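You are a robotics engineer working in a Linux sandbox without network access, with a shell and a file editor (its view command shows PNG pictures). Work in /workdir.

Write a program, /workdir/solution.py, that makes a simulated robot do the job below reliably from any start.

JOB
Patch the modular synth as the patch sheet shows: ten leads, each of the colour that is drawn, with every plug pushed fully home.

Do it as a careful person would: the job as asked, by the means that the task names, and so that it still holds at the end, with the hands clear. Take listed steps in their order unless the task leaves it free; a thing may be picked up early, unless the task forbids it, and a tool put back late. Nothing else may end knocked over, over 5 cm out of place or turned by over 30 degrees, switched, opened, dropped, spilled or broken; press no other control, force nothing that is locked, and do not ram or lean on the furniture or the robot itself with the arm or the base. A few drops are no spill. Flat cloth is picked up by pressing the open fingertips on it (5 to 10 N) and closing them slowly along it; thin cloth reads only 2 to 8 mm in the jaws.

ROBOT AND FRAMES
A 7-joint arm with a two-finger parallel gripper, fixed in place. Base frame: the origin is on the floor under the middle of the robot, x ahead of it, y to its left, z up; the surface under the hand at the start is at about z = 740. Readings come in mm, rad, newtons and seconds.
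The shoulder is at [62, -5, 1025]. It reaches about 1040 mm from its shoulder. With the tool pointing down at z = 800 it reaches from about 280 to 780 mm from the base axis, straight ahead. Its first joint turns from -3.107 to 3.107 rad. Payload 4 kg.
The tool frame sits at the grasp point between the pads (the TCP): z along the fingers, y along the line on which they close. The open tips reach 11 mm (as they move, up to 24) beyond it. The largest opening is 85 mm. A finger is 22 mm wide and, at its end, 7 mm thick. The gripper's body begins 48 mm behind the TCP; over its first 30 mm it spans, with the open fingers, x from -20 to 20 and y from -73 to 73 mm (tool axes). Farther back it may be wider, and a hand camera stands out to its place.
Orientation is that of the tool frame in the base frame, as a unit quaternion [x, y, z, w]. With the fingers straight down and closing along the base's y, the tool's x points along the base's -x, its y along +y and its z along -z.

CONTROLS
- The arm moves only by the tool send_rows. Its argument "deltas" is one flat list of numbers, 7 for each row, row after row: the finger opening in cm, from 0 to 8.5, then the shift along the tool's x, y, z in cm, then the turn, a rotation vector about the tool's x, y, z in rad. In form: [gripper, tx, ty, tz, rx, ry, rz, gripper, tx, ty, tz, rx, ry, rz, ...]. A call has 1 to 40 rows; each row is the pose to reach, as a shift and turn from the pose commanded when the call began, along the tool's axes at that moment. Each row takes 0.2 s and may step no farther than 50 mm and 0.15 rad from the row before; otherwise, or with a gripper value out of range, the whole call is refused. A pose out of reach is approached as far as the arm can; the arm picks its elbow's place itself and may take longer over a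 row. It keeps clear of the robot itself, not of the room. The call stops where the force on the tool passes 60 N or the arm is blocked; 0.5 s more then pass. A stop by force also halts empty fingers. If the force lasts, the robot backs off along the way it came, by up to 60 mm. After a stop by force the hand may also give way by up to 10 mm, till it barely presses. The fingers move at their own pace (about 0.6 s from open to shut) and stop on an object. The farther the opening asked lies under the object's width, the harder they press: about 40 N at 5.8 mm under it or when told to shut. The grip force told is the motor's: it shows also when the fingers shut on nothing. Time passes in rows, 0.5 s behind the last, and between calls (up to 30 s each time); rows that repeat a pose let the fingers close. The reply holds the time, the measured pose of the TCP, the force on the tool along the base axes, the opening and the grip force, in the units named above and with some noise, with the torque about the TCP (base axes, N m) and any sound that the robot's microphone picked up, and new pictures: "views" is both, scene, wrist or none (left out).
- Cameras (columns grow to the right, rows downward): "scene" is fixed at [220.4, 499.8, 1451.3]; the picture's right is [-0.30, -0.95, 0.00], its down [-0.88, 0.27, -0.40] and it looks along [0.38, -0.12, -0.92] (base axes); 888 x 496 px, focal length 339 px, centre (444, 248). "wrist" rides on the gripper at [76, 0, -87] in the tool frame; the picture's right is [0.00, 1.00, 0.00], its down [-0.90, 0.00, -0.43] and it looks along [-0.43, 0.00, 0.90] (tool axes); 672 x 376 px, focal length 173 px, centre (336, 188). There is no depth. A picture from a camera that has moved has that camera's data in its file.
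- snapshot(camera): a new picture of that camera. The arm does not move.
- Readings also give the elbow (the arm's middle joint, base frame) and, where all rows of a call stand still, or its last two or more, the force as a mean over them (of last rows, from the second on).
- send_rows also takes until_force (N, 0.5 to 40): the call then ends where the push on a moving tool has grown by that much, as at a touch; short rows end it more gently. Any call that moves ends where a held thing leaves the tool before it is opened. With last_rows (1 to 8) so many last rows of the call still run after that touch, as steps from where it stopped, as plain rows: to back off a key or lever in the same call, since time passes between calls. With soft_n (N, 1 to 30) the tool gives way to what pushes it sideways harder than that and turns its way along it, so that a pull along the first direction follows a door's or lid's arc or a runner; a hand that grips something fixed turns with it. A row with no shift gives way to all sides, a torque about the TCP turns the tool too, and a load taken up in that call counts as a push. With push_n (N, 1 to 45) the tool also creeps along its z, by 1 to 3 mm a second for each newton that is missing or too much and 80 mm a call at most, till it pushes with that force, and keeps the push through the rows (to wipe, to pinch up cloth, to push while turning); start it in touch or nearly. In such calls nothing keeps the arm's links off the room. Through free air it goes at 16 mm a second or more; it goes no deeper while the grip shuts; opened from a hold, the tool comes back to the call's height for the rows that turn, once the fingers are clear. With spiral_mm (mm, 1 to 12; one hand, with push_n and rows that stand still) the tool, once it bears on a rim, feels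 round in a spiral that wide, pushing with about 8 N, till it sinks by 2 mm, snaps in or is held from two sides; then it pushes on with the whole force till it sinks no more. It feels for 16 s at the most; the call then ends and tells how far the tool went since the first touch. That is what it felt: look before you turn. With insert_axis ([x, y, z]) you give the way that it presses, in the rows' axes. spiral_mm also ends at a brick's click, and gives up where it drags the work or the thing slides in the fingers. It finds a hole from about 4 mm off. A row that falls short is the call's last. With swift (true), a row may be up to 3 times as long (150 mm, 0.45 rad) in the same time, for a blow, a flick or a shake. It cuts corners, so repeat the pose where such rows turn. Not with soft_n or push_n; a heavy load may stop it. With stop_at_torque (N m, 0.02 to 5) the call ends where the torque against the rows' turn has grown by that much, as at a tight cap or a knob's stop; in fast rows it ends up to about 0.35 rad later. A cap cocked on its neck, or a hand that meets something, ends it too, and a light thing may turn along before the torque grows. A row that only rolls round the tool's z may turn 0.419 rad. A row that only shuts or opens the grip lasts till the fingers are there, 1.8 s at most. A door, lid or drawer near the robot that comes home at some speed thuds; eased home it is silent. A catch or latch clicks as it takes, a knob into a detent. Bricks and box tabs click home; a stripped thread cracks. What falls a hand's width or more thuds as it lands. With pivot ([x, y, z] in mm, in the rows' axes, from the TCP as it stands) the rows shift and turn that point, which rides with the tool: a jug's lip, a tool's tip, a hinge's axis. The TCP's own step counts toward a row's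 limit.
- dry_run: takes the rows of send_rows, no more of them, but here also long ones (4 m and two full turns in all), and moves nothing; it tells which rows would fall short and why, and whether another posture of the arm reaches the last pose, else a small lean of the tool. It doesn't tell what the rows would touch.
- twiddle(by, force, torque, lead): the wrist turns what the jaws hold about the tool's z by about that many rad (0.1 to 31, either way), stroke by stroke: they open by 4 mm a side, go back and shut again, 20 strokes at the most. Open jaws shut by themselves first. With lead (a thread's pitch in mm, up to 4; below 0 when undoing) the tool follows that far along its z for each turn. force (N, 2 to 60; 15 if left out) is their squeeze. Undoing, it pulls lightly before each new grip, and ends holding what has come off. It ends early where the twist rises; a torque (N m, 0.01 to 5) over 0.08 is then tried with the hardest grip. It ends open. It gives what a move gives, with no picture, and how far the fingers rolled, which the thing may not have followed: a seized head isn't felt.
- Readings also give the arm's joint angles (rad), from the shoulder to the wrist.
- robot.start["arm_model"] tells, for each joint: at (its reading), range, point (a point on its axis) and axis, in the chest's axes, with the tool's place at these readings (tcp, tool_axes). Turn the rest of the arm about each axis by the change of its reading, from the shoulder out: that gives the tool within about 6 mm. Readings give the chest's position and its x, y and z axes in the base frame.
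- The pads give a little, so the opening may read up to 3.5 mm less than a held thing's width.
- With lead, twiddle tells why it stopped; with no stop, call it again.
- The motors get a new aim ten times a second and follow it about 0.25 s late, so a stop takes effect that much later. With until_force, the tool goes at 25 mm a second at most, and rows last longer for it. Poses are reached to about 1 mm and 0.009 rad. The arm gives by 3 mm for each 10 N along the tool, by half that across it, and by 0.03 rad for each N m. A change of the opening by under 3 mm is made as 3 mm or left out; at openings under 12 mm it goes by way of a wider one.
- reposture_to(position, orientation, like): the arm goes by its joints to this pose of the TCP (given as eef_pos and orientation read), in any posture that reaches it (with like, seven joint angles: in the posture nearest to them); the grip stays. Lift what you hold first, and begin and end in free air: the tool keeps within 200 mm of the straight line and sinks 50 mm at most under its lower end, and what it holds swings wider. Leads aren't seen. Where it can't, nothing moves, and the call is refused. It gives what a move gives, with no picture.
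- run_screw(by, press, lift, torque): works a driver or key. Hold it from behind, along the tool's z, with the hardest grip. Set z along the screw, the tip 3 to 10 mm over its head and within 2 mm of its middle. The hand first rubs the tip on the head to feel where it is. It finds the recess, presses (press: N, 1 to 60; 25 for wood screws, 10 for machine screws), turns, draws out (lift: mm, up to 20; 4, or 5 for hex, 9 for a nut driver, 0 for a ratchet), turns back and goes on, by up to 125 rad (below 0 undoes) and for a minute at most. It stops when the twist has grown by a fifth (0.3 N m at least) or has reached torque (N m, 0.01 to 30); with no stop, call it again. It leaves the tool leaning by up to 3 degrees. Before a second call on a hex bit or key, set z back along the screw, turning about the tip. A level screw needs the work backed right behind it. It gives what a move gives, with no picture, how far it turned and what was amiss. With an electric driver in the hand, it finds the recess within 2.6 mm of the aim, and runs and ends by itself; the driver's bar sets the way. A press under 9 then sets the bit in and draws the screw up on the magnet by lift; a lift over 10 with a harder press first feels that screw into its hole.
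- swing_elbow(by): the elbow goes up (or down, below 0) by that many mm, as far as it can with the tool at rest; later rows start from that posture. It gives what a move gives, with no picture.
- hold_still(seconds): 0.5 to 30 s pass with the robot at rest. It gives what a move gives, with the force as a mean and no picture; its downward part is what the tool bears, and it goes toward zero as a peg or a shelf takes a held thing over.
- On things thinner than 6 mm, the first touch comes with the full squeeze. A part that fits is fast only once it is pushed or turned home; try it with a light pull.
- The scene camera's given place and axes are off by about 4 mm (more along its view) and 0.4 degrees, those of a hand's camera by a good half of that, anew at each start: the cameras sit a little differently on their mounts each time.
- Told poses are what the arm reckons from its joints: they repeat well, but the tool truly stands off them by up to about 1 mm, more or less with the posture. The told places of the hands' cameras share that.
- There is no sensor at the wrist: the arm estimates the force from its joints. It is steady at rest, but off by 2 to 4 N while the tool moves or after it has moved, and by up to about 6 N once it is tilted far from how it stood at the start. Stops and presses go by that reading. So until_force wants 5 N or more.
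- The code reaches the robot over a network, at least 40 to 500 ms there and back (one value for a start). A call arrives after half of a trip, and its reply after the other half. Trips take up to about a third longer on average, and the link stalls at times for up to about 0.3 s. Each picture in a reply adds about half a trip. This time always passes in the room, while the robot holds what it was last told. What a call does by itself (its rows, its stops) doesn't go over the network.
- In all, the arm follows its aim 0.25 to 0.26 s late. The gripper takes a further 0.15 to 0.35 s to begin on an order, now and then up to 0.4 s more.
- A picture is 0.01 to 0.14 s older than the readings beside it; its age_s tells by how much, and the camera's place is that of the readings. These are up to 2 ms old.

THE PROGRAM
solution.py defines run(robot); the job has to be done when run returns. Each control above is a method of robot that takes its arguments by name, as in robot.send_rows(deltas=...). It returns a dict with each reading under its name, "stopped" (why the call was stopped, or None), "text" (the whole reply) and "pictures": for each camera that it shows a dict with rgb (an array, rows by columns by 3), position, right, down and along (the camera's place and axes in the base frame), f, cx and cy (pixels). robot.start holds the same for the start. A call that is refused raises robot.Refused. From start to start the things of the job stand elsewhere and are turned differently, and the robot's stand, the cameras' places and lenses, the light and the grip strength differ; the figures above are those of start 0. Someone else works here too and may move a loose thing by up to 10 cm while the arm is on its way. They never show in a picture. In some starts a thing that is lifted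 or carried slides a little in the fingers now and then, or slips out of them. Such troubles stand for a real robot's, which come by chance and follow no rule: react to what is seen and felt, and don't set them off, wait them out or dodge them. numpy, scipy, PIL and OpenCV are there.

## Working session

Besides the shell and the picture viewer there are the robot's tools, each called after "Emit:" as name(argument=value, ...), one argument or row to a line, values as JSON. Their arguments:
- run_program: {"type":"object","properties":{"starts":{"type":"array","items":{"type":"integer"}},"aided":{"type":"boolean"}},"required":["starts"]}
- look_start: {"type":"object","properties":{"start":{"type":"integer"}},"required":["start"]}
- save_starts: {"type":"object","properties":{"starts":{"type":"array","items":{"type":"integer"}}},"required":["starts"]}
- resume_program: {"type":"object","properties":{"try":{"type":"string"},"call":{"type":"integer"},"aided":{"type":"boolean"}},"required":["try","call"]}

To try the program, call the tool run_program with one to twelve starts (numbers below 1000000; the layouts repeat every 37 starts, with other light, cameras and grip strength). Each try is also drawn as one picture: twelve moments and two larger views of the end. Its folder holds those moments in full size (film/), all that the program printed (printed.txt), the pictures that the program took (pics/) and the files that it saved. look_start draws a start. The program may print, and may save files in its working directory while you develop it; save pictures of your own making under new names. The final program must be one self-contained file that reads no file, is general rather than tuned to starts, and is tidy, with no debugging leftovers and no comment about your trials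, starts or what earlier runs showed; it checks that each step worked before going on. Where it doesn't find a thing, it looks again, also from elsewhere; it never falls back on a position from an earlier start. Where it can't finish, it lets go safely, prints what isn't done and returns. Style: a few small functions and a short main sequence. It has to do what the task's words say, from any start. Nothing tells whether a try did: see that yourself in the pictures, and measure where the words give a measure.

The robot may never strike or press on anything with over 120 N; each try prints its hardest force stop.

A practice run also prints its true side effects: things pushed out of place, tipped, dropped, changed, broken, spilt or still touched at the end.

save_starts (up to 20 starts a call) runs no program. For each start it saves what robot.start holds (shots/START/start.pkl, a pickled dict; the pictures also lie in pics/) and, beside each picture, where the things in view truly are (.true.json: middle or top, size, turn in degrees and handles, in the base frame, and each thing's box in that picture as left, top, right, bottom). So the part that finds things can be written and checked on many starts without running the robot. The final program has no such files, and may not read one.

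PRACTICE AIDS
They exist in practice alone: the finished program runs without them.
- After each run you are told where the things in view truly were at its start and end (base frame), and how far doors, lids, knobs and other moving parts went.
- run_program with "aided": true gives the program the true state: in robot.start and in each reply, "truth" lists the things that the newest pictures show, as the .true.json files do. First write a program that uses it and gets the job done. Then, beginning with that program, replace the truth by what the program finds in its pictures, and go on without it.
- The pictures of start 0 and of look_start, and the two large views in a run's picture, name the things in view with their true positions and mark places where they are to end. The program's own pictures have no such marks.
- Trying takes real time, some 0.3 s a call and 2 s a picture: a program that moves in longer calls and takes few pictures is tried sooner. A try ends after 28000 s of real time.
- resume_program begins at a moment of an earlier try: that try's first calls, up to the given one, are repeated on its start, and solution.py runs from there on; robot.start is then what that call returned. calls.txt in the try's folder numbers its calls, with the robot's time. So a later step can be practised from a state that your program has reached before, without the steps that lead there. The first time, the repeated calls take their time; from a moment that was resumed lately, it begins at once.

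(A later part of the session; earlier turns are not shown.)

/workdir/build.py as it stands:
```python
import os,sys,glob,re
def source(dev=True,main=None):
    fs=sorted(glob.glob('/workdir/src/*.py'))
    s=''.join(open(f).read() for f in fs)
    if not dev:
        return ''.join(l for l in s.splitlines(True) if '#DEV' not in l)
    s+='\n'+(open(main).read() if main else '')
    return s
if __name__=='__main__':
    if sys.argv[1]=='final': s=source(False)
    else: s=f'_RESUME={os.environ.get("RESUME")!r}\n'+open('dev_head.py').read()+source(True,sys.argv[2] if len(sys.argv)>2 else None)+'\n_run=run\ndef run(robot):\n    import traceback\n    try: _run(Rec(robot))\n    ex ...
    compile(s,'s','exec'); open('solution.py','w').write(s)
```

View /workdir/v/a.png

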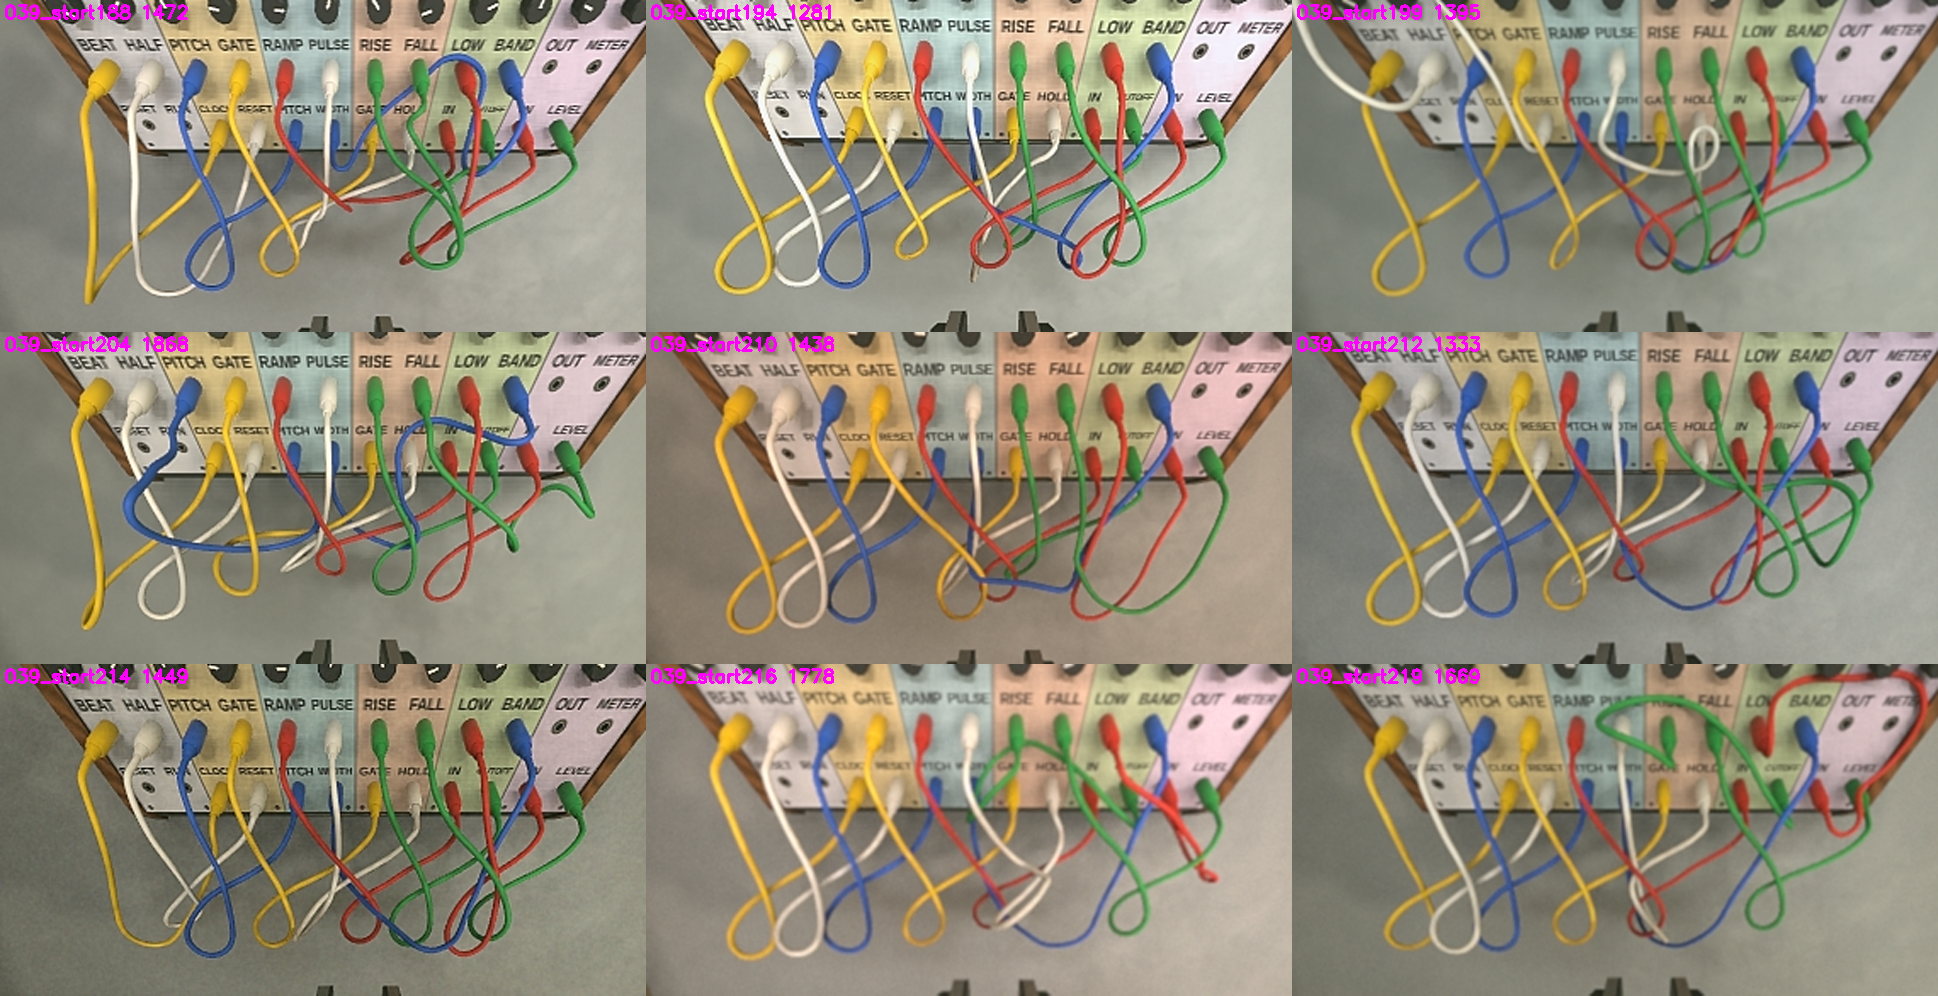

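```bash
cd /workdir; python3 build.py final; cp solution.py final_v12.py; cp -r src src_v12; diff final_v11.py final_v12.py; python3 -m pyflakes solution.py 2>&1 | head; sed -n 1,470p solution.py
```

```text
61c61
< SHEET_LOOKOUTS = [[(98, 70, 305), (98, 0, 305), (98, -70, 305)], [(80, 40, 290), (80, -40, 290), (110, 0, 320)]]
---
> SHEET_LOOKOUTS = [[(98, 70, 305), (98, 0, 305), (98, -70, 305)], [(110, -50, 322), (110, 0, 322), (110, 50, 322)], [(90, 30, 315), (90, -30, 315)]]
682c682,685
<     """The sheet's place at which twelve dark discs lie where the knobs are drawn, with the modules' tints between them."""
---
>     """The sheet's place at which twelve dark discs lie where the knobs are drawn, with the modules' tints between them.
> 
>     It is then refined till the marks on the two rows of jacks stand out best as well.
>     """
686c689,692
<     def score(places):
---
>     def samples(places, down):
>         return [[view.sample(image, on_sheet(places, columns + shift, down)) for shift in (0, 0.5)] for view, image in zip(views, images)]
> 
>     def knobs(places):
688,689c694
<         for view, image in zip(views, images):
<             discs, gaps = (view.sample(image, on_sheet(places, columns + shift, 0)) for shift in (0, 0.5))
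---
>         for discs, gaps in samples(places, 0):
693a699,701
>     def marks(places):
>         return sum(np.linalg.norm(discs - gaps, axis=2).mean(1) for down in DRAWN_ROWS for discs, gaps in samples(places, down))
> 
695c703,704
<     return climb(score, places, np.array([2, 2, 0.01]))[0]
---
>     rough = climb(knobs, places, np.array([2, 2, 0.01]))[0]
>     return climb(lambda places: 0.3 * knobs(places) + marks(places), rough[None], np.array([1.5, 1, 0.012]))[0]
python3.13: No module named pyflakes
"""Patch the modular synth: ten leads, each plug found by eye, picked up and pushed home.

Lengths are in mm and angles in rad. The work frame has its origin on the table under the middle
of the lower jack row, x towards the back, y to the left and z up. A hand pose is
(x, y, z, yaw, roll, tilt): at yaw 0 the hand camera is on the far side, and tilt swings the
fingertips towards the camera's side.
"""
import contextlib
import itertools

import cv2
import numpy as np
from scipy.optimize import least_squares
from scipy.spatial import KDTree
from scipy.spatial.transform import Rotation

deg = np.radians
UP = np.array([0.0, 0.0, 1.0])

# The synth: its panel slopes by 45 degrees and has two rows of twelve jacks.
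TABLE_Z, JACK_Z, JACK_PITCH, ROW_PITCH = 740.0, 51.5, 30.0, 42.0
ACROSS = np.array([0.0, -1.0, 0.0])
SLOPE = np.array([1.0, 0.0, 1.0]) / np.sqrt(2)
NORMAL = np.array([-1.0, 0.0, 1.0]) / np.sqrt(2)
LOWER, UPPER = 0, 1
JACKS = [(row, column) for row in (LOWER, UPPER) for column in range(12)]
MODULE_TINTS = [(190, 194, 197), (226, 202, 135), (160, 195, 195), (226, 180, 150), (185, 205, 145), (200, 180, 200)]

# The patch sheet leans behind the synth. Its drawing has a row of knobs and, so far below, the two rows of jacks.
SHEET_KNOBS, SHEET_SLOPE, DRAWN_PITCH, DRAWN_ROWS, PAPER_ROW = (255, 0, 289), np.array([0.5, 0.0, 0.866]), 32.8, (84, 38), 113
INKS = {"red": (190, 68, 65), "yellow": (205, 175, 50), "green": (62, 150, 85), "blue": (60, 98, 188), "white": (205, 205, 205)}
LEADS, PAPER, BARE_JACK = 10, (200, 200, 200), (62, 62, 62)

# A lead: its cord's length, and how far from a jack its other end can be carried, or lie without springing back.
LEAD_LENGTH, TAUT_SPAN, RESTING_SPAN = 306, 250, 215

# How much of a lead lies ahead of the fingers when they hold it by its cord.
OVERHANG = 90

# A plug, measured from the middle of its body: the pin's tip, the body's front and its profile.
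TIP, HALF_BODY, PLUG_RADIUS = 26.5, 12.5, 5.5
PROFILE = [(10, 5.5), (5, 5.5), (0, 5.5), (-5, 5.5), (-10, 5.5), (-16, 3.8), (-20, 3.0), (-23, 2.2)]
LEAD_TINTS = {"red": (1.3, 0.58, 0.55), "yellow": (1.35, 1.12, 0.3), "green": (0.5, 1.05, 0.6), "blue": (0.46, 0.68, 1.27), "white": (1.4, 1.4, 1.4)}

# The hand as balls (x, y, z, radius) in the tool frame, its fingertips' corners, and its openings for a plug.
HAND_BALLS = np.array([(x, side * y, z, r) for side in (-1, 1) for x, y, z, r in [
    (-11, 14, 24, -2), (11, 14, 24, -2), (0, 6, 8, 11), (0, 9, -10, 13), (0, 26, -36, 20), (0, 42, -62, 27), (45, 22, -153, 30)]]
    + [(83, 0, -101, 21), (-42, 0, -94, 24)] + [(0, 0, -z, 42 + z / 30) for z in range(100, 311, 42)], float)
FINGERTIPS = list(itertools.product((-11, 11), (0,), (24,)))
NARROW, OPEN, WIDE = 16.0, 22.0, 28.0
UPPER_ARM, FOREARM, WRIST = 421.0, 314.5, 310.0

# How far the hand leans back over a plug's cord as it takes it, in degrees; the least that clears the panel.
SLANTS, LEAST_SLANT = (48, 42, 36, 24, 12, 0, -12, -24), 34

# Where the hand looks from: places (x, y, tilt) at a height that clears all cords, and poses (x, y, z, yaw, tilt), in degrees.
LOOKOUTS, HIGH = [(-90, 250, 8), (-190, 120, 8), (-120, 0, 8), (-190, -120, 8), (-110, -260, 8), (-70, -420, 8)], 215
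SPARE_LOOKOUTS = [(-110, 185, 8), (-130, 60, 8), (-130, -60, 8), (-110, -190, 8), (-100, -340, 8), (10, -360, 30), (-25, -450, 30)]
PANEL_LOOKOUTS = [(-80, -60, 160, 80, 5), (-40, -120, 160, 40, 30), (-10, 0, 150, 0, 30),
                  (-90, 0, 170, 0, 10), (-40, 120, 160, -40, 30), (-80, 60, 160, -80, 5)]
SHEET_LOOKOUTS = [[(98, 70, 305), (98, 0, 305), (98, -70, 305)], [(110, -50, 322), (110, 0, 322), (110, 50, 322)], [(90, 30, 315), (90, -30, 315)]]

# Lanes (y) for waiting leads, turns (roll, tilt) that free a caught hand, and the urge of each try at a jack (see grasps).
LANES = (-560, -520, -480, -440, -400, -360, -320)
WRIGGLES = [(0, -15), (-30, 10), (30, 10), (0, 35), (0, 0)] * 2
URGES = (5, 12, 24, 4, 24, 40, 4, 24, 40, 8, 24, 40, 4, 24, 8, 40)


# ---------------------------------------------------------------- geometry

def unit(v):
    return v / np.linalg.norm(v, axis=-1, keepdims=True)


def wrap(angle):
    return (angle + np.pi) % (2 * np.pi) - np.pi


def rigid(rotation, shift):
    T = np.zeros((*np.shape(shift)[:-1], 4, 4))
    T[..., :3, :3], T[..., :3, 3], T[..., 3, 3] = rotation, shift, 1
    return T


def upright(x, y, z, yaw):
    return rigid(Rotation.from_euler("z", yaw).as_matrix(), (x, y, z))


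def apply(T, points):
    return np.asarray(points, float) @ T[:3, :3].T + T[:3, 3]


def matrix(pose):
    return rigid(Rotation.from_euler("ZXY", pose[..., 3:] * (1, 1, -1)).as_matrix() * [1, -1, -1], pose[..., :3])


def carried(poses, points):
    """Where points of the tool frame are at each of the poses."""
    frames = matrix(np.atleast_2d(poses))
    return frames[:, None, :3, 3] + np.asarray(points, float) @ frames[:, :3, :3].transpose(0, 2, 1)


def pose_deg(x, y, z, yaw=0, tilt=0):
    return np.array([x, y, z, deg(yaw), 0, deg(tilt)])


def pose_of(T, yaw_near=0.0):
    yaw, roll, tilt = Rotation.from_matrix(T[:3, :3] * [1, -1, -1]).as_euler("ZXY")
    return np.r_[T[:3, 3], yaw_near + wrap(yaw - yaw_near), roll, -tilt]


def shifted(pose, by):
    return np.r_[pose[:3] + by, pose[3:]]


def between(poses, step=40.0, turn=0.13):
    """The poses on straight lines through the given ones, without the first."""
    out = []
    for a, b in zip(poses, poses[1:]):
        n = int(np.ceil(max(np.linalg.norm((b - a)[:3]) / step, np.abs(b - a)[3:].sum() / turn / 1.1, 1e-9)))
        out.extend(np.linspace(a, b, n + 1)[1:])
    return out


def obstacles(points):
    return KDTree(np.vstack([np.reshape(points, (-1, 3)), 1e4 * UP]))


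def on_panel(across, up, out=0.0):
    across, up, out = (np.asarray(v, float)[..., None] for v in (across, up, out))
    return JACK_Z * UP + across * ACROSS + up * SLOPE + out * NORMAL


def jack_at(jack, out=0.0):
    return on_panel((jack[1] - 5.5) * JACK_PITCH, jack[0] * ROW_PITCH, out)


def synth_gap(points):
    """How far points are from the synth's case, roughly; negative inside."""
    x, y, z = np.moveaxis(points, -1, 0)
    return np.max([(points - JACK_Z * UP) @ NORMAL, np.abs(y) - 192, -21 - x, x - 115, z - 127], 0)


# ---------------------------------------------------------------- pictures

class View:
    """A picture with its camera's place: told (base frame) and place (work frame, corrected)."""

    def __init__(self, picture):
        self.rgb = np.asarray(picture["rgb"])
        self.f, self.centre = picture["f"], np.array([picture["cx"], picture["cy"]]) - 0.5
        axes = np.column_stack([picture["right"], picture["down"], picture["along"]])
        self.told = self.place = rigid(axes, picture["position"])
        self.grey, self.paints = np.full(3, 120.0), {}

    def settle(self, work, mount):
        self.place = np.linalg.inv(work) @ self.told @ mount
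        return self

    def pixels(self, points):
        seen = (points - self.place[:3, 3]) @ self.place[:3, :3]
        return seen[..., :2] / np.maximum(seen[..., 2:], 1e-3) * self.f + self.centre

    def past_fingers(self, pixels, room=0.0):
        u, v = np.moveaxis(pixels - self.centre, -1, 0)
        u, v = (np.abs(u) - room) / self.f, (v + room) / self.f
        return (v < 0.13) | (u > 0.25 + 1.6 * np.maximum(v - 0.25, 0))

    def shows(self, point, margin=20.0):
        """Whether the hand camera sees all around this point, past the fingers and the synth."""
        eye = self.place[:3, 3]
        if (point - eye) @ self.place[:3, 2] < 40 or synth_gap(np.linspace(eye, point, 30)[:-3]).min() < 0:
            return False
        pixel, room = self.pixels(point), margin * self.f / np.linalg.norm(point - eye)
        return np.all((pixel > room) & (pixel < 2 * self.centre - room)) and self.past_fingers(pixel, room)

    def sample(self, image, points):
        """The image's values where these points are seen; zero outside the picture."""
        flat = np.clip(self.pixels(points), -9, 9999).reshape(-1, 2).astype(np.float32)
        padded = np.pad(flat, ((0, -len(flat) % 512), (0, 0))).reshape(-1, 512, 2)
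        values = cv2.remap(image, padded, None, cv2.INTER_LINEAR).reshape(-1, *image.shape[2:])
        return values[:len(flat)].reshape(*points.shape[:-1], *image.shape[2:])


# ---------------------------------------------------------------- the arm

class Trouble(Exception):
    """A step that did not work out; the caller may try it in another way."""


class Joints:
    """The arm's kinematics, to foresee the postures that straight moves lead to."""

    def __init__(self, start):
        model, chest = start["arm_model"], np.array(start["chest position"])
        self.at, self.limits = np.array(model["at"]), np.array(model["range"]).T
        self.points, self.axes = np.array(model["point"]) + chest, np.array(model["axis"])
        self.tool = rigid(np.array(model["tool_axes"]).T, model["tcp"] + chest)
        self.cross = np.cross(np.eye(3), self.axes[:, None])

    def forward(self, q):
        """For many postures at once: the tool's frame, and the joints' places and axes."""
        d = (q - self.at).T[..., None, None]
        R, t, points, axes = np.tile(np.eye(3), (len(q), 1, 1)), 0, [], []
        for angle, cross, point, axis in zip(d, self.cross, self.points, self.axes):
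            points.append(R @ point + t)
            axes.append(R @ axis)
            R = R @ (np.eye(3) + np.sin(angle) * cross + (1 - np.cos(angle)) * (cross @ cross))
            t = points[-1] - R @ point
        return rigid(R, t) @ self.tool, np.stack(points, 1), np.stack(axes, 1)

    def towards(self, q, goals):
        """The postures after the least joint motion towards the goals, their joints' places and their misses."""
        for _ in range(3):
            T, points, axes = self.forward(q)
            error = np.hstack([(goals - T)[:, :3, 3] / 1000, 0.15 * np.cross(T[:, :3, :3], goals[:, :3, :3], axis=1).sum(2)])
            J = np.dstack([np.cross(axes, T[:, None, :3, 3] - points) / 1000, 0.3 * axes])
            q = np.clip(q + (J @ np.linalg.solve(J.transpose(0, 2, 1) @ J + 3e-4 * np.eye(6), error[..., None]))[..., 0], *self.limits)
        return q, points, 1000 * np.linalg.norm(error, axis=1)


def elbow_aside(shoulder, elbow, wrist):
    """How far the elbow is out of the upright plane through shoulder and wrist."""
    return np.abs((unit(np.cross(wrist - shoulder, UP)) * (elbow - shoulder)).sum(-1))


class Arm:
    """Moves the hand through poses of the work frame, takes pictures and knows what is in its way."""

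    def __init__(self, robot):
        self.robot, self.joints = robot, Joints(robot.start)
        self.work, self.mount, self.opening, self.grey = np.eye(4), np.eye(4), 85.0, None
        self.plugs = self.cords = obstacles([])
        self.sheet = np.array([*SHEET_KNOBS[:2], 0.0])
        self.sounds, self.shunned, self.held, self.wary, self.yaw = [], [], None, False, 0.0
        self.read(robot.start)
        self.aim = self.told

    def read(self, reply):
        self.reply, self.q = reply, np.array(reply["joint angles"])
        self.told = rigid(Rotation.from_quat(reply["orientation"]).as_matrix(), reply["eef_pos"])
        self.width = reply["grip_width"]
        self.sounds.append(str(reply.get("heard")))

    def heard(self, word):
        return sum(sound.count(word) for sound in self.sounds)

    @property
    def hand(self):
        return np.linalg.inv(self.work) @ self.told

    @property
    def shoulder(self):
        return apply(np.linalg.inv(self.work), self.joints.points[1])

    @property
    def rest(self):
        return pose_deg(*self.shoulder[:2] + (480, 0), 300, 0, 35)

    @property
    def lean(self):
        return elbow_aside(self.joints.points[1], np.array(self.reply["elbow"]), apply(self.told, (0, 0, -WRIST)))

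    def bearing(self, place):
        return np.arctan2(*(place[:3] - self.shoulder)[1::-1])

    @property
    def pose(self):
        return pose_of(np.linalg.inv(self.work) @ self.aim, self.yaw)

    @property
    def force(self):
        return self.work[:3, :3].T @ self.reply.get("mean force", self.reply["ft_force"])

    def deltas(self, poses):
        rows, turn = [], np.zeros(3)
        for pose in poses:
            step = np.linalg.inv(self.aim) @ self.work @ matrix(pose)
            short = Rotation.from_matrix(step[:3, :3]).as_rotvec()
            turn = short - 2 * np.pi * unit(short) if short @ turn < -4 else short
            rows += [self.opening / 10, *step[:3, 3] / 10, *turn]
        return [float(value) for value in rows]

    def reaches(self, poses):
        """Whether the arm can follow straight moves through the poses."""
        path = between([self.pose, *poses], 60.0, 0.25) or [self.pose]
        reply = self.robot.dry_run(deltas=self.deltas(path[::-1][::len(path) // 40 + 1][::-1]))
        return "would fall short" not in reply

    def rows(self, poses, look=False, **options):
        """One call through these poses. True if nothing stopped it."""
        self.read(self.robot.send_rows(deltas=self.deltas(poses), views="wrist" if look else "none", **options))
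        short = self.reply["stopped"] or "out of reach" in self.reply["text"]
        self.aim, self.yaw = self.told if short else self.work @ matrix(poses[-1]), poses[-1][3]
        return not self.reply["stopped"]

    def recentre(self, allowed):
        """In free air, takes the hand's pose for the commanded one if they differ by more than so many mm."""
        if np.linalg.norm(apply(self.told - self.aim, np.outer((-1, 1), (50, 50, 0))), axis=1).max() > allowed:
            self.aim = self.told

    def paced(self, poses, step):
        """Rows through the poses that turn no joint fast, since that would swing the elbow out."""
        rows, q = [self.pose], self.q[None]
        for pose in between([self.pose, *poses], step) or [self.pose]:
            before, q = q, self.joints.towards(q, self.work @ matrix(pose[None]))[0]
            rows.extend(np.linspace(rows[-1], pose, int(np.abs(q - before).max() / 0.18) + 2)[1:])
        return rows[1:]

    def steady_rows(self, poses):
        """How many of the poses the arm passes till its elbow would swing far out."""
        q, count = self.q[None], 0
        for count, pose in enumerate(poses, 1):
            q, joints, _ = self.joints.towards(q, self.work @ matrix(pose[None]))
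            if elbow_aside(*joints[0, [1, 3, 5]]) > max(135, self.lean + 30):
                break
        return count

    def cord_gaps(self, poses):
        """How far each ball of the hand is from the cords in the air, at each of the poses."""
        return self.cords.query(carried(poses, HAND_BALLS[:, :3]), distance_upper_bound=80)[0] - HAND_BALLS[:, 3]

    def go(self, *poses, opening=None, step=40.0, look=False):
        """Moves through the poses; with look, comes to rest and returns the hand camera's view.

        Where a cord could tug at the synth, the hand goes slowly and gives up at a light pull.
        """
        self.opening = opening or self.opening
        path = self.paced(poses, step)
        while path:
            self.raise_elbow(110)
            count = self.steady_rows(path[:12])
            rows, path = path[:count], path[count:]
            shoot = look and not path
            guard = poses and (self.wary or self.held and self.cords.n > 1 or self.cord_gaps(rows).min() < 15)
            limit = {"until_force": 6.5 if self.wary and not self.held else 9} if guard else {}
            free = self.rows(rows + rows[-1:] * 2 * shoot, shoot, **limit)
            if not free or np.linalg.norm(self.hand[:3, 3] - rows[-1][:3]) > 30:
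                self.wary = True
                raise Trouble("the hand was held up on its way")
            self.recentre(3.5)
        return self.view() if look else None

    def grip(self, opening):
        self.opening = opening
        self.rows([self.pose] * (1 if opening else 2))

    def view(self):
        view = View(self.reply["pictures"]["wrist"]).settle(self.work, self.mount)
        view.grey = self.grey
        return view

    def raise_elbow(self, allowed):
        if self.lean > allowed:
            self.read(self.robot.swing_elbow(by=300))
            self.aim = self.told

    def unwind(self):
        """Goes by its joints to a pose in free air, with the elbow up and the wrist the usual way round."""
        rest = self.work @ matrix(self.rest)
        like = [float(np.arctan2(rest[1, 3], rest[0, 3])), 0.1, 0, 2.1, 0, 0.25, 0]
        with contextlib.suppress(self.robot.Refused):
            self.read(self.robot.reposture_to(position=rest[:3, 3].tolist(), orientation=Rotation.from_matrix(rest[:3, :3]).as_quat().tolist(), like=like))
            self.aim, self.yaw = self.told, 0.0


# ---------------------------------------------------------------- finding the synth

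def tones(rgb):
    """Brightness and two colour differences, as logarithms."""
    r, g, b = np.moveaxis(np.log(np.asarray(rgb, np.float32) + 12), -1, 0)
    return np.stack([0.12 * (r + g + b), r - g, b - g], -1)


def panel_pattern():
    """Points on the synth's front and the tones that they show, without their mean."""
    spots = [(60 * m - 150 + a, up, MODULE_TINTS[m]) for m in range(6) for a in (-20, 0, 20) for up in (-12, 24, 50)]
    spots += [(a, up, (45, 48, 42)) for a in range(-150, 151, 30) for up in (-30, 113)]
    spots += [(a, up, (115, 75, 45)) for a in (-186, 186) for up in (0, 40, 80)]
    across, up, colours = zip(*spots)
    pattern = tones(colours) - tones(colours).mean(0)
    return on_panel(across, up), pattern / np.linalg.norm(pattern)


def spot_synth(views):
    """The work frame, to a few mm, at which the panel's pattern best fits the views, or None."""
    points, pattern = panel_pattern()
    images = [cv2.GaussianBlur(tones(view.settle(np.eye(4), np.eye(4)).rgb), (0, 0), 1.2) for view in views]

    def best_at(places, yaw):
        spread, score = apply(upright(0, 0, TABLE_Z, yaw), points) + np.pad(places, ((0, 0), (0, 1)))[:, None], 0
        for view, image in zip(views, images):
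            seen = view.sample(image, spread)
            seen -= seen.mean(1, keepdims=True)
            score = score + np.maximum((seen * pattern).sum((1, 2)) / (np.linalg.norm(seen, axis=(1, 2)) + 0.2), 0) ** 2
        return score.max(), *places[score.argmax()], yaw

    grid = np.mgrid[-200:900:16, -800:900:16].reshape(2, -1).T
    grid = grid[np.hypot(*grid.T) < 900]
    rough = sorted(best_at(grid[grid @ [np.cos(yaw), np.sin(yaw)] > 350], yaw) for yaw in deg(np.arange(-90, 91, 5)))
    near = np.mgrid[-14:15:2, -14:15:2].reshape(2, -1).T
    score, x, y, yaw = max(best_at(near + (x, y), yaw + turn) for _, x, y, yaw in rough[-4:] for turn in deg(np.arange(-4, 5)))
    return upright(x, y, TABLE_Z, yaw) if score > 0.4 else None


def align_jacks(views, jacks):
    """The small shift and turn of the work frame that lays the jack rows on dark spots."""
    shifts = np.mgrid[-28:28.1:1.5, -16:16.1:1.5, 0:1].reshape(3, -1).T
    greys = [np.log(view.rgb.astype(np.float32).mean(2) + 12) for view in views]
    spots = [np.clip(cv2.GaussianBlur(grey, (0, 0), 5) - cv2.GaussianBlur(grey, (0, 0), 1.5), 0, 0.5) for grey in greys]
    tried = []
    for yaw in deg(np.arange(-5, 5.1, 0.5)):
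        points = apply(upright(0, 0, 0, yaw), [jack_at(jack) for jack in jacks]) + shifts[:, None]
        score = sum(np.sqrt(view.sample(image, points)).sum(1) for view, image in zip(views, spots))
        tried.append((score.max(), *shifts[score.argmax()], yaw))
    return upright(*max(tried)[1:])


def jack_marks(view, jacks, reach):
    """(jack, pixel) for the empty jacks that the view shows within reach of where they should be."""
    grid = np.arange(-reach - 7, reach + 7.01, 0.25)
    across, up = np.meshgrid(grid, grid)
    radius = np.hypot(*np.mgrid[-6:6.01:0.25, -6:6.01:0.25])
    hole, rim = ((radius < 2.2) / np.sum(radius < 2.2), (radius > 5) * (radius < 6) / np.sum((radius > 5) * (radius < 6)))
    grey, marks = view.rgb.astype(np.float32).mean(2), []
    for jack in jacks:
        patch = view.sample(grey, jack_at(jack) + across[..., None] * ACROSS + up[..., None] * SLOPE)
        contrast = cv2.filter2D(patch, -1, rim - hole) * (np.hypot(across, up) <= reach)
        i, j = np.unravel_index(contrast.argmax(), patch.shape)
        spot = patch[i - 24:i + 25, j - 24:j + 25]
        if contrast[i, j] <= 0 or spot.shape != radius.shape:
            continue
        around, darkest = spot[rim > 0], spot[hole > 0].min()
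        if around.min() < 0.78 * around.mean() or darkest > 0.8 * around.mean() or around.mean() < 0.6 * np.percentile(grey, 90):
            continue
        weight = np.maximum(darkest + 0.4 * (around.mean() - darkest) - spot, 0) * (radius < 4)
        a, b = ((weight * g[i - 24:i + 25, j - 24:j + 25]).sum() / weight.sum() for g in (across, up))
        marks.append((jack, view.pixels(jack_at(jack) + a * ACROSS + b * SLOPE)))
    return marks


def fit_synth(views, jacks, start, mount, slack):
    """The work frame and the hand camera's mount that fit the empty jacks seen, or None."""
    def frames(x):
        return start @ upright(*x[:4]), mount @ rigid(Rotation.from_rotvec(x[7:]).as_matrix(), x[4:7])

    def misses(x):
        off = [view.settle(*frames(x)).pixels(points) - pixels for view, points, pixels in seen]
        return np.r_[np.concatenate(off).ravel(), np.r_[x[2] / 0.7, x[4:7] / 2, x[7:] / 0.004] / slack]

    x = np.zeros(10)
    for reach in (6.0, 3.0, 1.5):
        found = [(view, jack_marks(view.settle(*frames(x)), jacks, reach)) for view in views]
        seen = [(view, np.array([jack_at(j) for j, _ in marks]), np.array([p for _, p in marks])) for view, marks in found if marks]
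        if sum(len(points) for _, points, _ in seen) < 6:
            return None
        fit = least_squares(misses, x, loss="soft_l1", f_scale=0.3)
        x = fit.x
    return frames(x) if np.median(np.abs(fit.fun[:-7])) < 0.5 else None


# ---------------------------------------------------------------- finding plugs

def paint(view, colour):
    """How much each pixel looks like the colour of a lead, from 0 to about 1."""
    if colour not in view.paints:
        rgb = cv2.GaussianBlur(view.rgb.astype(np.float32), (0, 0), 0.6) / view.grey.astype(np.float32)
        level = rgb.mean(2)
        chroma = (rgb - level[..., None]) / (level[..., None] + 0.15)
        strength = np.linalg.norm(chroma, axis=2)
```

Emit:
run_program(
  starts=[258,222,223,227,229,270,238,243,245,234],
)

```text
start 258: the program ran to its end; ended at 3394 s after 1513 calls; force stops 0; side effects: none; picture: runs/040_start258/film.png
truly, at the start (base frame, mm): yellow patch lead middle [307.0, 298.0, 744.0]; yellow patch plug middle [382.0, 347.0, 745.0], turned 110.0 degrees; yellow patch plug middle [402.0, 323.0, 745.0], turned 114.0 degrees; blue patch lead middle [450.0, 127.0, 743.0]; blue patch plug middle [519.0, 190.0, 745.0], turned 122.0 degrees; blue patch plug middle [537.0, 161.0, 745.0], turned 122.0 degrees; yellow patch lead middle [191.0, 396.0, 744.0]; yellow patch plug middle [199.0, 490.0, 745.0], turned 164.0 degrees; yellow patch plug middle [232.0, 481.0, 746.0], turned 163.0 degrees; red patch lead middle [355.0, 671.0, 743.0]; red patch plug middle [289.0, 605.0, 745.0], turned 146.0 degrees; red patch plug middle [317.0, 586.0, 745.0], turned 146.0 degrees; green patch lead middle [454.0, 199.0, 743.0]; green patch plug middle [507.0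, 276.0, 745.0], turned 135.0 degrees; green patch plug middle [531.0, 252.0, 745.0], turned 135.0 degrees; green patch lead middle [287.0, 341.0, 744.0]
truly, at the end (base frame, mm): blue patch lead middle [376.0, 409.0, 849.0]; blue patch plug middle [446.0, 421.0, 798.0], turned 135.0 degrees; yellow patch lead middle [409.0, 382.0, 838.0]; yellow patch plug middle [489.0, 380.0, 798.0], turned 129.0 degrees; red patch lead middle [506.0, 291.0, 829.0]; red patch plug middle [576.0, 297.0, 798.0], turned -89.0 degrees; red patch plug middle [553.0, 360.0, 827.0], turned 23.0 degrees; green patch lead middle [476.0, 320.0, 828.0]; green patch plug middle [554.0, 318.0, 798.0], turned 137.0 degrees; green patch lead middle [512.0, 290.0, 831.0]; green patch plug middle [532.0, 381.0, 827.0], turned -122.0 degrees; green patch plug middle [598.0, 277.0, 798.0], turned 145.0 degrees; red patch lead middle [451.0, 348.0, 830.0]; red patch plug middle [533.0, 339.0, 798.0], turned 134.0 degrees; white patch lead middle [434.0, 359.0, 836.0]; white patch plug middle [511.0, 359.0, 798.0], turned -40.0 degrees

start 222: the program ran to its end; ended at 2823 s after 1315 calls; force stops 0; side effects: none; picture: runs/040_start222/film.png
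truly, at the start (base frame, mm): yellow patch lead middle [345.0, 366.0, 743.0]; yellow patch plug middle [397.0, 445.0, 745.0], turned 136.0 degrees; yellow patch plug middle [421.0, 421.0, 745.0], turned 136.0 degrees; blue patch lead middle [519.0, 236.0, 743.0]; blue patch plug middle [579.0, 309.0, 745.0], turned 130.0 degrees; blue patch plug middle [600.0, 283.0, 745.0], turned 130.0 degrees; yellow patch lead middle [144.0, 522.0, 743.0]; yellow patch plug middle [217.0, 581.0, 745.0], turned 118.0 degrees; yellow patch plug middle [233.0, 551.0, 745.0], turned 118.0 degrees; red patch lead middle [468.0, 787.0, 743.0]; red patch plug middle [377.0, 775.0, 745.0], turned 108.0 degrees; red patch plug middle [384.0, 742.0, 745.0], turned 109.0 degrees; green patch lead middle [421.0, 221.0, 743.0]; green patch plug middle [465.0, 304.0, 745.0], turned 142.0 degrees; green patch plug middle [491.0, 283.0, 745.0], turned 142.0 degrees; green patch lead middle [315.0, 443.0, 743.0]
truly, at the end (base frame, mm): yellow patch lead middle [353.0, 563.0, 835.0]; yellow patch plug middle [428.0, 566.0, 798.0], turned 127.0 degrees; yellow patch plug middle [408.0, 630.0, 827.0], turned 115.0 degrees; blue patch lead middle [400.0, 513.0, 850.0]; blue patch plug middle [470.0, 523.0, 798.0], turned 132.0 degrees; blue patch plug middle [449.0, 586.0, 828.0], turned 102.0 degrees; yellow patch lead middle [434.0, 481.0, 848.0]; yellow patch plug middle [511.0, 480.0, 798.0], turned 140.0 degrees; yellow patch plug middle [470.0, 565.0, 827.0], turned 105.0 degrees; red patch lead middle [572.0, 434.0, 843.0]; red patch plug middle [595.0, 393.0, 798.0], turned -65.0 degrees; red patch plug middle [574.0, 457.0, 827.0], turned -101.0 degrees; green patch lead middle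 [570.0, 421.0, 849.0]; green patch plug middle [553.0, 479.0, 827.0], turned 150.0 degrees; green patch plug middle [615.0, 372.0, 798.0], turned -54.0 degrees; green patch lead middle [495.0, 420.0, 833.0]

start 223: the program ran to its end; ended at 2514 s after 1308 calls; force stops 0; side effects: none; picture: runs/040_start223/film.png
truly, at the start (base frame, mm): yellow patch lead middle [308.0, 83.0, 744.0]; yellow patch plug middle [394.0, 117.0, 746.0], turned 101.0 degrees; yellow patch plug middle [404.0, 89.0, 745.0], turned 100.0 degrees; blue patch lead middle [356.0, -104.0, 743.0]; blue patch plug middle [447.0, -81.0, 745.0], turned 94.0 degrees; blue patch plug middle [449.0, -114.0, 745.0], turned 94.0 degrees; yellow patch lead middle [453.0, 379.0, 743.0]; yellow patch plug middle [541.0, 414.0, 745.0], turned 101.0 degrees; yellow patch plug middle [548.0, 381.0, 745.0], turned 102.0 degrees; red patch lead middle [711.0, 381.0, 743.0]; red patch plug middle [617.0, 380.0, 745.0], turned 101.0 degrees; red patch plug middle [623.0, 347.0, 745.0], turned 101.0 degrees; green patch lead middle [346.0, -20.0, 743.0]; green patch plug middle [440.0, -12.0, 745.0], turned 84.0 degrees; green patch plug middle [437.0, -46.0, 745.0], turned 84.0 degrees; green patch lead middle [369.0, 113.0, 743.0]
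truly, at the end (base frame, mm): yellow patch lead middle [507.0, 228.0, 855.0]; blue patch lead middle [489.0, 27.0, 819.0]; blue patch plug middle [552.0, 92.0, 798.0], turned 83.0 degrees; blue patch plug middle [570.0, -30.0, 827.0], turned 48.0 degrees; yellow patch lead middle [501.0, 128.0, 831.0]; yellow patch plug middle [549.0, 62.0, 798.0], turned 77.0 degrees; yellow patch plug middle [587.0, 149.0, 827.0], turned 36.0 degrees; red patch lead middle [490.0, 3.0, 833.0]; red patch plug middle [538.0, -58.0, 798.0], turned -111.0 degrees; red patch plug middle [573.0, -1.0, 827.0], turned -43.0 degrees; green patch lead middle [493.0, 36.0, 831.0]; green patch plug middle [540.0, -28.0, 798.0], turned 87.0 degrees; green patch plug middle [578.0, 59.0, 827.0], turned 50.0 degrees; green patch lead middle [490.0, -15.0, 841.0]; green patch plug middle [535.0, -87.0, 798.0], turned 91.0 degrees; green patch plug middle [575.0, 29.0, 827.0], turned 54.0 degrees

start 227: the program ran to its end; ended at 2682 s after 1160 calls; force stops 0; side effects: none; picture: runs/040_start227/film.png
truly, at the start (base frame, mm): yellow patch lead middle [312.0, 166.0, 743.0]; yellow patch plug middle [405.0, 183.0, 745.0], turned 90.0 degrees; yellow patch plug middle [405.0, 149.0, 745.0], turned 90.0 degrees; blue patch lead middle [294.0, -26.0, 743.0]; blue patch plug middle [387.0, -19.0, 745.0], turned 84.0 degrees; blue patch plug middle [384.0, -53.0, 745.0], turned 84.0 degrees; yellow patch lead middle [455.0, 397.0, 746.0]; yellow patch plug middle [526.0, 461.0, 745.0], turned 118.0 degrees; yellow patch plug middle [542.0, 431.0, 745.0], turned 118.0 degrees; red patch lead middle [557.0, 376.0, 743.0]; red patch plug middle [466.0, 400.0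, 745.0], turned 85.0 degrees; red patch plug middle [463.0, 366.0, 745.0], turned 85.0 degrees; green patch lead middle [382.0, 8.0, 743.0]; green patch plug middle [474.0, 1.0, 745.0], turned 79.0 degrees; green patch plug middle [468.0, -32.0, 745.0], turned 79.0 degrees; green patch lead middle [365.0, 240.0, 743.0]
truly, at the end (base frame, mm): yellow patch lead middle [478.0, 280.0, 853.0]; blue patch lead middle [479.0, 219.0, 852.0]; blue patch plug middle [536.0, 178.0, 798.0], turned 87.0 degrees; yellow patch lead middle [483.0, 177.0, 837.0]; yellow patch plug middle [536.0, 118.0, 798.0], turned 69.0 degrees; red patch lead middle [487.0, 55.0, 832.0]; red patch plug middle [537.0, -2.0, 798.0], turned -114.0 degrees; red patch plug middle [567.0, 58.0, 827.0], turned -34.0 degrees; green patch lead middle [487.0, 92.0, 828.0]; green patch plug middle [566.0, 118.0, 827.0], turned -165.0 degrees; green patch plug middle [537.0, 28.0, 798.0], turned 95.0 degrees; green patch lead middle [501.0, 46.0, 844.0]; green patch plug middle [566.0, 88.0, 827.0], turned -81.0 degrees; green patch plug middle [538.0, -32.0, 798.0], turned 97.0 degrees; red patch lead middle [485.0, 126.0, 842.0]; red patch plug middle [537.0, 58.0, 798.0], turned 86.0 degrees

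start 229: the program ran to its end; ended at 2552 s after 1270 calls; force stops 0; side effects: none; picture: runs/040_start229/film.png
truly, at the start (base frame, mm): yellow patch lead middle [234.0, 278.0, 744.0]; yellow patch plug middle [304.0, 342.0, 745.0], turned 125.0 degrees; yellow patch plug middle [321.0, 315.0, 745.0], turned 121.0 degrees; blue patch lead middle [397.0, 141.0, 743.0]; blue patch plug middle [460.0, 211.0, 745.0], turned 127.0 degrees; blue patch plug middle [481.0, 184.0, 745.0], turned 127.0 degrees; yellow patch lead middle [95.0, 378.0, 743.0]; yellow patch plug middle [133.0, 466.0, 745.0], turned 149.0 degrees; yellow patch plug middle [151.0, 448.0, 745.0], turned 153.0 degrees; red patch lead middle [314.0, 617.0, 743.0]; red patch plug middle [224.0, 590.0, 745.0], turned 117.0 degrees; red patch plug middle [240.0, 560.0, 745.0], turned 117.0 degrees; green patch lead middle [383.0, 199.0, 743.0]; green patch plug middle [436.0, 276.0, 745.0], turned 135.0 degrees; green patch plug middle [460.0, 252.0, 745.0], turned 135.0 degrees; green patch lead middle [225.0, 326.0, 743.0]
truly, at the end (base frame, mm): yellow patch lead middle [266.0, 473.0, 853.0]; blue patch lead middle [306.0, 428.0, 847.0]; blue patch plug middle [377.0, 434.0, 798.0], turned 131.0 degrees; yellow patch lead middle [337.0, 395.0, 843.0]; yellow patch plug middle [416.0, 389.0, 798.0], turned 123.0 degrees; red patch lead middle [423.0, 296.0, 847.0]; red patch plug middle [479.0, 363.0, 827.0], turned -84.0 degrees; red patch plug middle [496.0, 299.0, 798.0], turned -74.0 degrees; green patch lead middle [399.0, 326.0, 840.0]; green patch plug middle [476.0, 321.0, 798.0], turned 125.0 degrees; green patch plug middle [439.0, 408.0, 827.0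], turned 102.0 degrees; green patch lead middle [432.0, 287.0, 840.0]; green patch plug middle [516.0, 276.0, 798.0], turned 136.0 degrees; green patch plug middle [459.0, 385.0, 827.0], turned 113.0 degrees; red patch lead middle [371.0, 362.0, 840.0]; red patch plug middle [456.0, 344.0, 798.0], turned 124.0 degrees

start 270: the program ran to its end; ended at 2446 s after 1207 calls; force stops 0; side effects: none; picture: runs/040_start270/film.png
truly, at the start (base frame, mm): yellow patch lead middle [355.0, 361.0, 743.0]; yellow patch plug middle [411.0, 437.0, 745.0], turned 133.0 degrees; yellow patch plug middle [434.0, 413.0, 745.0], turned 133.0 degrees; blue patch lead middle [473.0, 203.0, 743.0]; blue patch plug middle [529.0, 279.0, 745.0], turned 133.0 degrees; blue patch plug middle [552.0, 255.0, 745.0], turned 134.0 degrees; yellow patch lead middle [165.0, 537.0, 743.0]; yellow patch plug middle [232.0, 604.0, 745.0], turned 125.0 degrees; yellow patch plug middle [251.0, 576.0, 745.0], turned 125.0 degrees; red patch lead middle [436.0, 760.0, 743.0]; red patch plug middle [346.0, 735.0, 745.0], turned 116.0 degrees; red patch plug middle [361.0, 704.0, 745.0], turned 116.0 degrees; green patch lead middle [460.0, 260.0, 743.0]; green patch plug middle [510.0, 337.0, 745.0], turned 137.0 degrees; green patch plug middle [528.0, 326.0, 745.0], turned 142.0 degrees; green patch lead middle [279.0, 427.0, 743.0]
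truly, at the end (base frame, mm): yellow patch lead middle [354.0, 547.0, 852.0]; blue patch lead middle [395.0, 505.0, 848.0]; blue patch plug middle [466.0, 512.0, 798.0], turned 132.0 degrees; yellow patch lead middle [428.0, 472.0, 843.0]; yellow patch plug middle [507.0, 469.0, 798.0], turned 124.0 degrees; red patch lead middle [516.0, 379.0, 845.0]; red patch plug middle [570.0, 446.0, 827.0], turned -84.0 degrees; red patch plug middle [590.0, 382.0, 798.0], turned -75.0 degrees; green patch lead middle [492.0, 406.0, 843.0]; green patch plug middle [569.0, 404.0, 798.0], turned 135.0 degrees; green patch plug middle [529.0, 489.0, 827.0], turned 104.0 degrees; green patch lead middle [527.0, 373.0, 845.0]; green patch plug middle [611.0, 360.0, 798.0], turned 139.0 degrees; green patch plug middle [550.0, 467.0, 828.0], turned 86.0 degrees; red patch lead middle [463.0, 439.0, 840.0]; red patch plug middle [549.0, 425.0, 798.0], turned 130.0 degrees

start 238: the program ran to its end; ended at 3193 s after 1526 calls; force stops 0; side effects: none; picture: runs/040_start238/film.png
truly, at the start (base frame, mm): yellow patch lead middle [236.0, 340.0, 743.0]; yellow patch plug middle [295.0, 414.0, 745.0], turned 131.0 degrees; yellow patch plug middle [317.0, 388.0, 745.0], turned 131.0 degrees; blue patch lead middle [390.0, 175.0, 743.0]; blue patch plug middle [445.0, 252.0, 745.0], turned 134.0 degrees; blue patch plug middle [468.0, 227.0, 745.0], turned 134.0 degrees; yellow patch lead middle [52.0, 463.0, 743.0]; yellow patch plug middle [100.0, 544.0, 745.0], turned 139.0 degrees; yellow patch plug middle [126.0, 521.0, 745.0], turned 139.0 degrees; red patch lead middle [266.0, 738.0, 743.0]; red patch plug middle [202.0, 669.0, 745.0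], turned 148.0 degrees; red patch plug middle [231.0, 651.0, 745.0], turned 148.0 degrees; green patch lead middle [317.0, 239.0, 743.0]; green patch plug middle [387.0, 301.0, 745.0], turned 121.0 degrees; green patch plug middle [405.0, 272.0, 745.0], turned 121.0 degrees; green patch lead middle [176.0, 377.0, 743.0]
truly, at the end (base frame, mm): yellow patch lead middle [227.0, 479.0, 860.0]; yellow patch plug middle [296.0, 492.0, 798.0], turned 136.0 degrees; yellow patch plug middle [273.0, 555.0, 827.0], turned -178.0 degrees; blue patch lead middle [269.0, 440.0, 846.0]; blue patch plug middle [340.0, 451.0, 798.0], turned 131.0 degrees; blue patch plug middle [317.0, 513.0, 827.0], turned 102.0 degrees; yellow patch lead middle [304.0, 409.0, 842.0]; yellow patch plug middle [383.0, 409.0, 798.0], turned 130.0 degrees; yellow patch plug middle [339.0, 493.0, 827.0], turned 120.0 degrees; red patch lead middle [395.0, 323.0, 835.0]; red patch plug middle [447.0, 389.0, 827.0], turned -82.0 degrees; red patch plug middle [470.0, 326.0, 798.0], turned -75.0 degrees; green patch lead middle [372.0, 343.0, 837.0]; green patch plug middle [448.0, 347.0, 798.0], turned 132.0 degrees; green patch plug middle [404.0, 430.0, 827.0], turned 108.0 degrees; green patch lead middle [413.0, 335.0, 844.0]

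start 243: the program ran to its end; ended at 2622 s after 1225 calls; force stops 0; side effects: none; picture: runs/040_start243/film.png
truly, at the start (base frame, mm): yellow patch lead middle [186.0, 354.0, 743.0]; yellow patch plug middle [244.0, 428.0, 745.0], turned 131.0 degrees; yellow patch plug middle [266.0, 403.0, 745.0], turned 131.0 degrees; blue patch lead middle [347.0, 199.0, 743.0]; blue patch plug middle [404.0, 274.0, 745.0], turned 133.0 degrees; blue patch plug middle [427.0, 249.0, 745.0], turned 133.0 degrees; yellow patch lead middle [-9.0, 526.0, 743.0]; yellow patch plug middle [76.0, 568.0, 745.0], turned 105.0 degrees; yellow patch plug middle [85.0, 535.0, 745.0], turned 105.0 degrees; red patch lead middle [227.0, 800.0, 743.0]; red patch plug middle [181.0, 719.0, 745.0], turned 161.0 degrees; red patch plug middle [213.0, 707.0, 745.0], turned 161.0 degrees; green patch lead middle [301.0, 265.0, 743.0]; green patch plug middle [361.0, 339.0, 745.0], turned 129.0 degrees; green patch plug middle [381.0, 310.0, 745.0], turned 133.0 degrees; green patch lead middle [150.0, 406.0, 743.0]
truly, at the end (base frame, mm): yellow patch lead middle [189.0, 534.0, 853.0]; yellow patch plug middle [240.0, 606.0, 827.0], turned 122.0 degrees; blue patch lead middle [230.0, 490.0, 849.0]; blue patch plug middle [300.0, 498.0, 798.0], turned 133.0 degrees; blue patch plug middle [281.0, 562.0, 827.0], turned 113.0 degrees; yellow patch lead middle [265.0, 457.0, 849.0]; yellow patch plug middle [302.0, 540.0, 827.0], turned -102.0 degrees; yellow patch plug middle [341.0, 454.0, 798.0], turned 138.0 degrees; red patch lead middle [348.0, 364.0, 842.0]; red patch plug middle [403.0, 430.0, 827.0], turned -96.0 degrees; red patch plug middle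 [422.0, 365.0, 798.0], turned -58.0 degrees; green patch lead middle [324.0, 392.0, 840.0]; green patch plug middle [402.0, 388.0, 798.0], turned 133.0 degrees; green patch plug middle [363.0, 474.0, 827.0], turned 107.0 degrees; green patch lead middle [353.0, 351.0, 841.0]; green patch plug middle [383.0, 452.0, 827.0], turned 165.0 degrees

start 245: the program ran to its end; ended at 2916 s after 1279 calls; force stops 0; side effects: none; picture: runs/040_start245/film.png
truly, at the start (base frame, mm): yellow patch lead middle [325.0, 335.0, 743.0]; yellow patch plug middle [374.0, 416.0, 745.0], turned 139.0 degrees; yellow patch plug middle [399.0, 393.0, 745.0], turned 139.0 degrees; blue patch lead middle [456.0, 204.0, 743.0]; blue patch plug middle [524.0, 268.0, 745.0], turned 123.0 degrees; blue patch plug middle [543.0, 240.0, 745.0], turned 123.0 degrees; yellow patch lead middle [127.0, 440.0, 743.0]; yellow patch plug middle [160.0, 528.0, 745.0], turned 148.0 degrees; yellow patch plug middle [180.0, 517.0, 745.0], turned 156.0 degrees; red patch lead middle [440.0, 752.0, 743.0]; red patch plug middle [348.0, 737.0, 745.0], turned 108.0 degrees; red patch plug middle [358.0, 705.0, 745.0], turned 108.0 degrees; green patch lead middle [395.0, 228.0, 743.0]; green patch plug middle [455.0, 301.0, 745.0], turned 130.0 degrees; green patch plug middle [477.0, 275.0, 745.0], turned 130.0 degrees; green patch lead middle [269.0, 376.0, 743.0]
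truly, at the end (base frame, mm): yellow patch lead middle [405.0, 535.0, 841.0]; yellow patch plug middle [397.0, 511.0, 798.0], turned 137.0 degrees; yellow patch plug middle [372.0, 574.0, 827.0], turned -38.0 degrees; blue patch lead middle [371.0, 458.0, 849.0]; blue patch plug middle [441.0, 471.0, 798.0], turned 138.0 degrees; blue patch plug middle [417.0, 533.0, 827.0], turned 83.0 degrees; yellow patch lead middle [405.0, 435.0, 831.0]; yellow patch plug middle [439.0, 513.0, 827.0], turned -70.0 degrees; yellow patch plug middle [486.0, 431.0, 798.0], turned 143.0 degrees; red patch lead middle [541.0, 386.0, 838.0]; red patch plug middle [575.0, 350.0, 798.0], turned -68.0 degrees; red patch plug middle [549.0, 411.0, 829.0], turned -143.0 degrees; green patch lead middle [471.0, 378.0, 828.0]; green patch plug middle [506.0, 453.0, 827.0], turned -163.0 degrees; green patch plug middle [553.0, 371.0, 798.0], turned 134.0 degrees; green patch lead middle [512.0, 339.0, 844.0]

start 234: the program ran to its end; ended at 2385 s after 1116 calls; force stops 0; side effects: none; picture: runs/040_start234/film.png
truly, at the start (base frame, mm): yellow patch lead middle [410.0, 17.0, 743.0]; yellow patch plug middle [503.0, 30.0, 745.0], turned 87.0 degrees; yellow patch plug middle [501.0, -4.0, 745.0], turned 87.0 degrees; blue patch lead middle [305.0, -236.0, 743.0]; blue patch plug middle [380.0, -180.0, 745.0], turned 116.0 degrees; blue patch plug middle [395.0, -210.0, 745.0], turned 116.0 degrees; yellow patch lead middle [386.0, 223.0, 743.0]; yellow patch plug middle [460.0, 281.0, 745.0], turned 117.0 degrees; yellow patch plug middle [476.0, 251.0, 745.0], turned 117.0 degrees; green patch lead middle [367.0, -140.0, 743.0]; green patch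 plug middle [456.0, -112.0, 745.0], turned 97.0 degrees; green patch plug middle [461.0, -145.0, 745.0], turned 97.0 degrees; green patch lead middle [332.0, 32.0, 744.0]; green patch plug middle [424.0, 51.0, 745.0], turned 91.0 degrees; green patch plug middle [424.0, 17.0, 746.0], turned 90.0 degrees; red patch lead middle [437.0, -305.0, 743.0]
truly, at the end (base frame, mm): yellow patch lead middle [502.0, 133.0, 845.0]; blue patch lead middle [503.0, 68.0, 848.0]; blue patch plug middle [561.0, 28.0, 798.0], turned 86.0 degrees; blue patch plug middle [589.0, 88.0, 827.0], turned 57.0 degrees; yellow patch lead middle [506.0, 16.0, 844.0]; yellow patch plug middle [562.0, -32.0, 798.0], turned 86.0 degrees; yellow patch plug middle [590.0, 58.0, 827.0], turned 61.0 degrees; red patch lead middle [507.0, -108.0, 848.0]; red patch plug middle [592.0, -92.0, 828.0], turned -129.0 degrees; red patch plug middle [564.0, -152.0, 798.0], turned -98.0 degrees; green patch lead middle [508.0, -68.0, 843.0]; green patch plug middle [564.0, -122.0, 798.0], turned 95.0 degrees; green patch plug middle [592.0, -32.0, 827.0], turned 61.0 degrees; green patch lead middle [512.0, -116.0, 844.0]; green patch plug middle [565.0, -182.0, 798.0], turned 98.0 degrees; green patch plug middle [592.0, -62.0, 827.0], turned 61.0 degrees
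```

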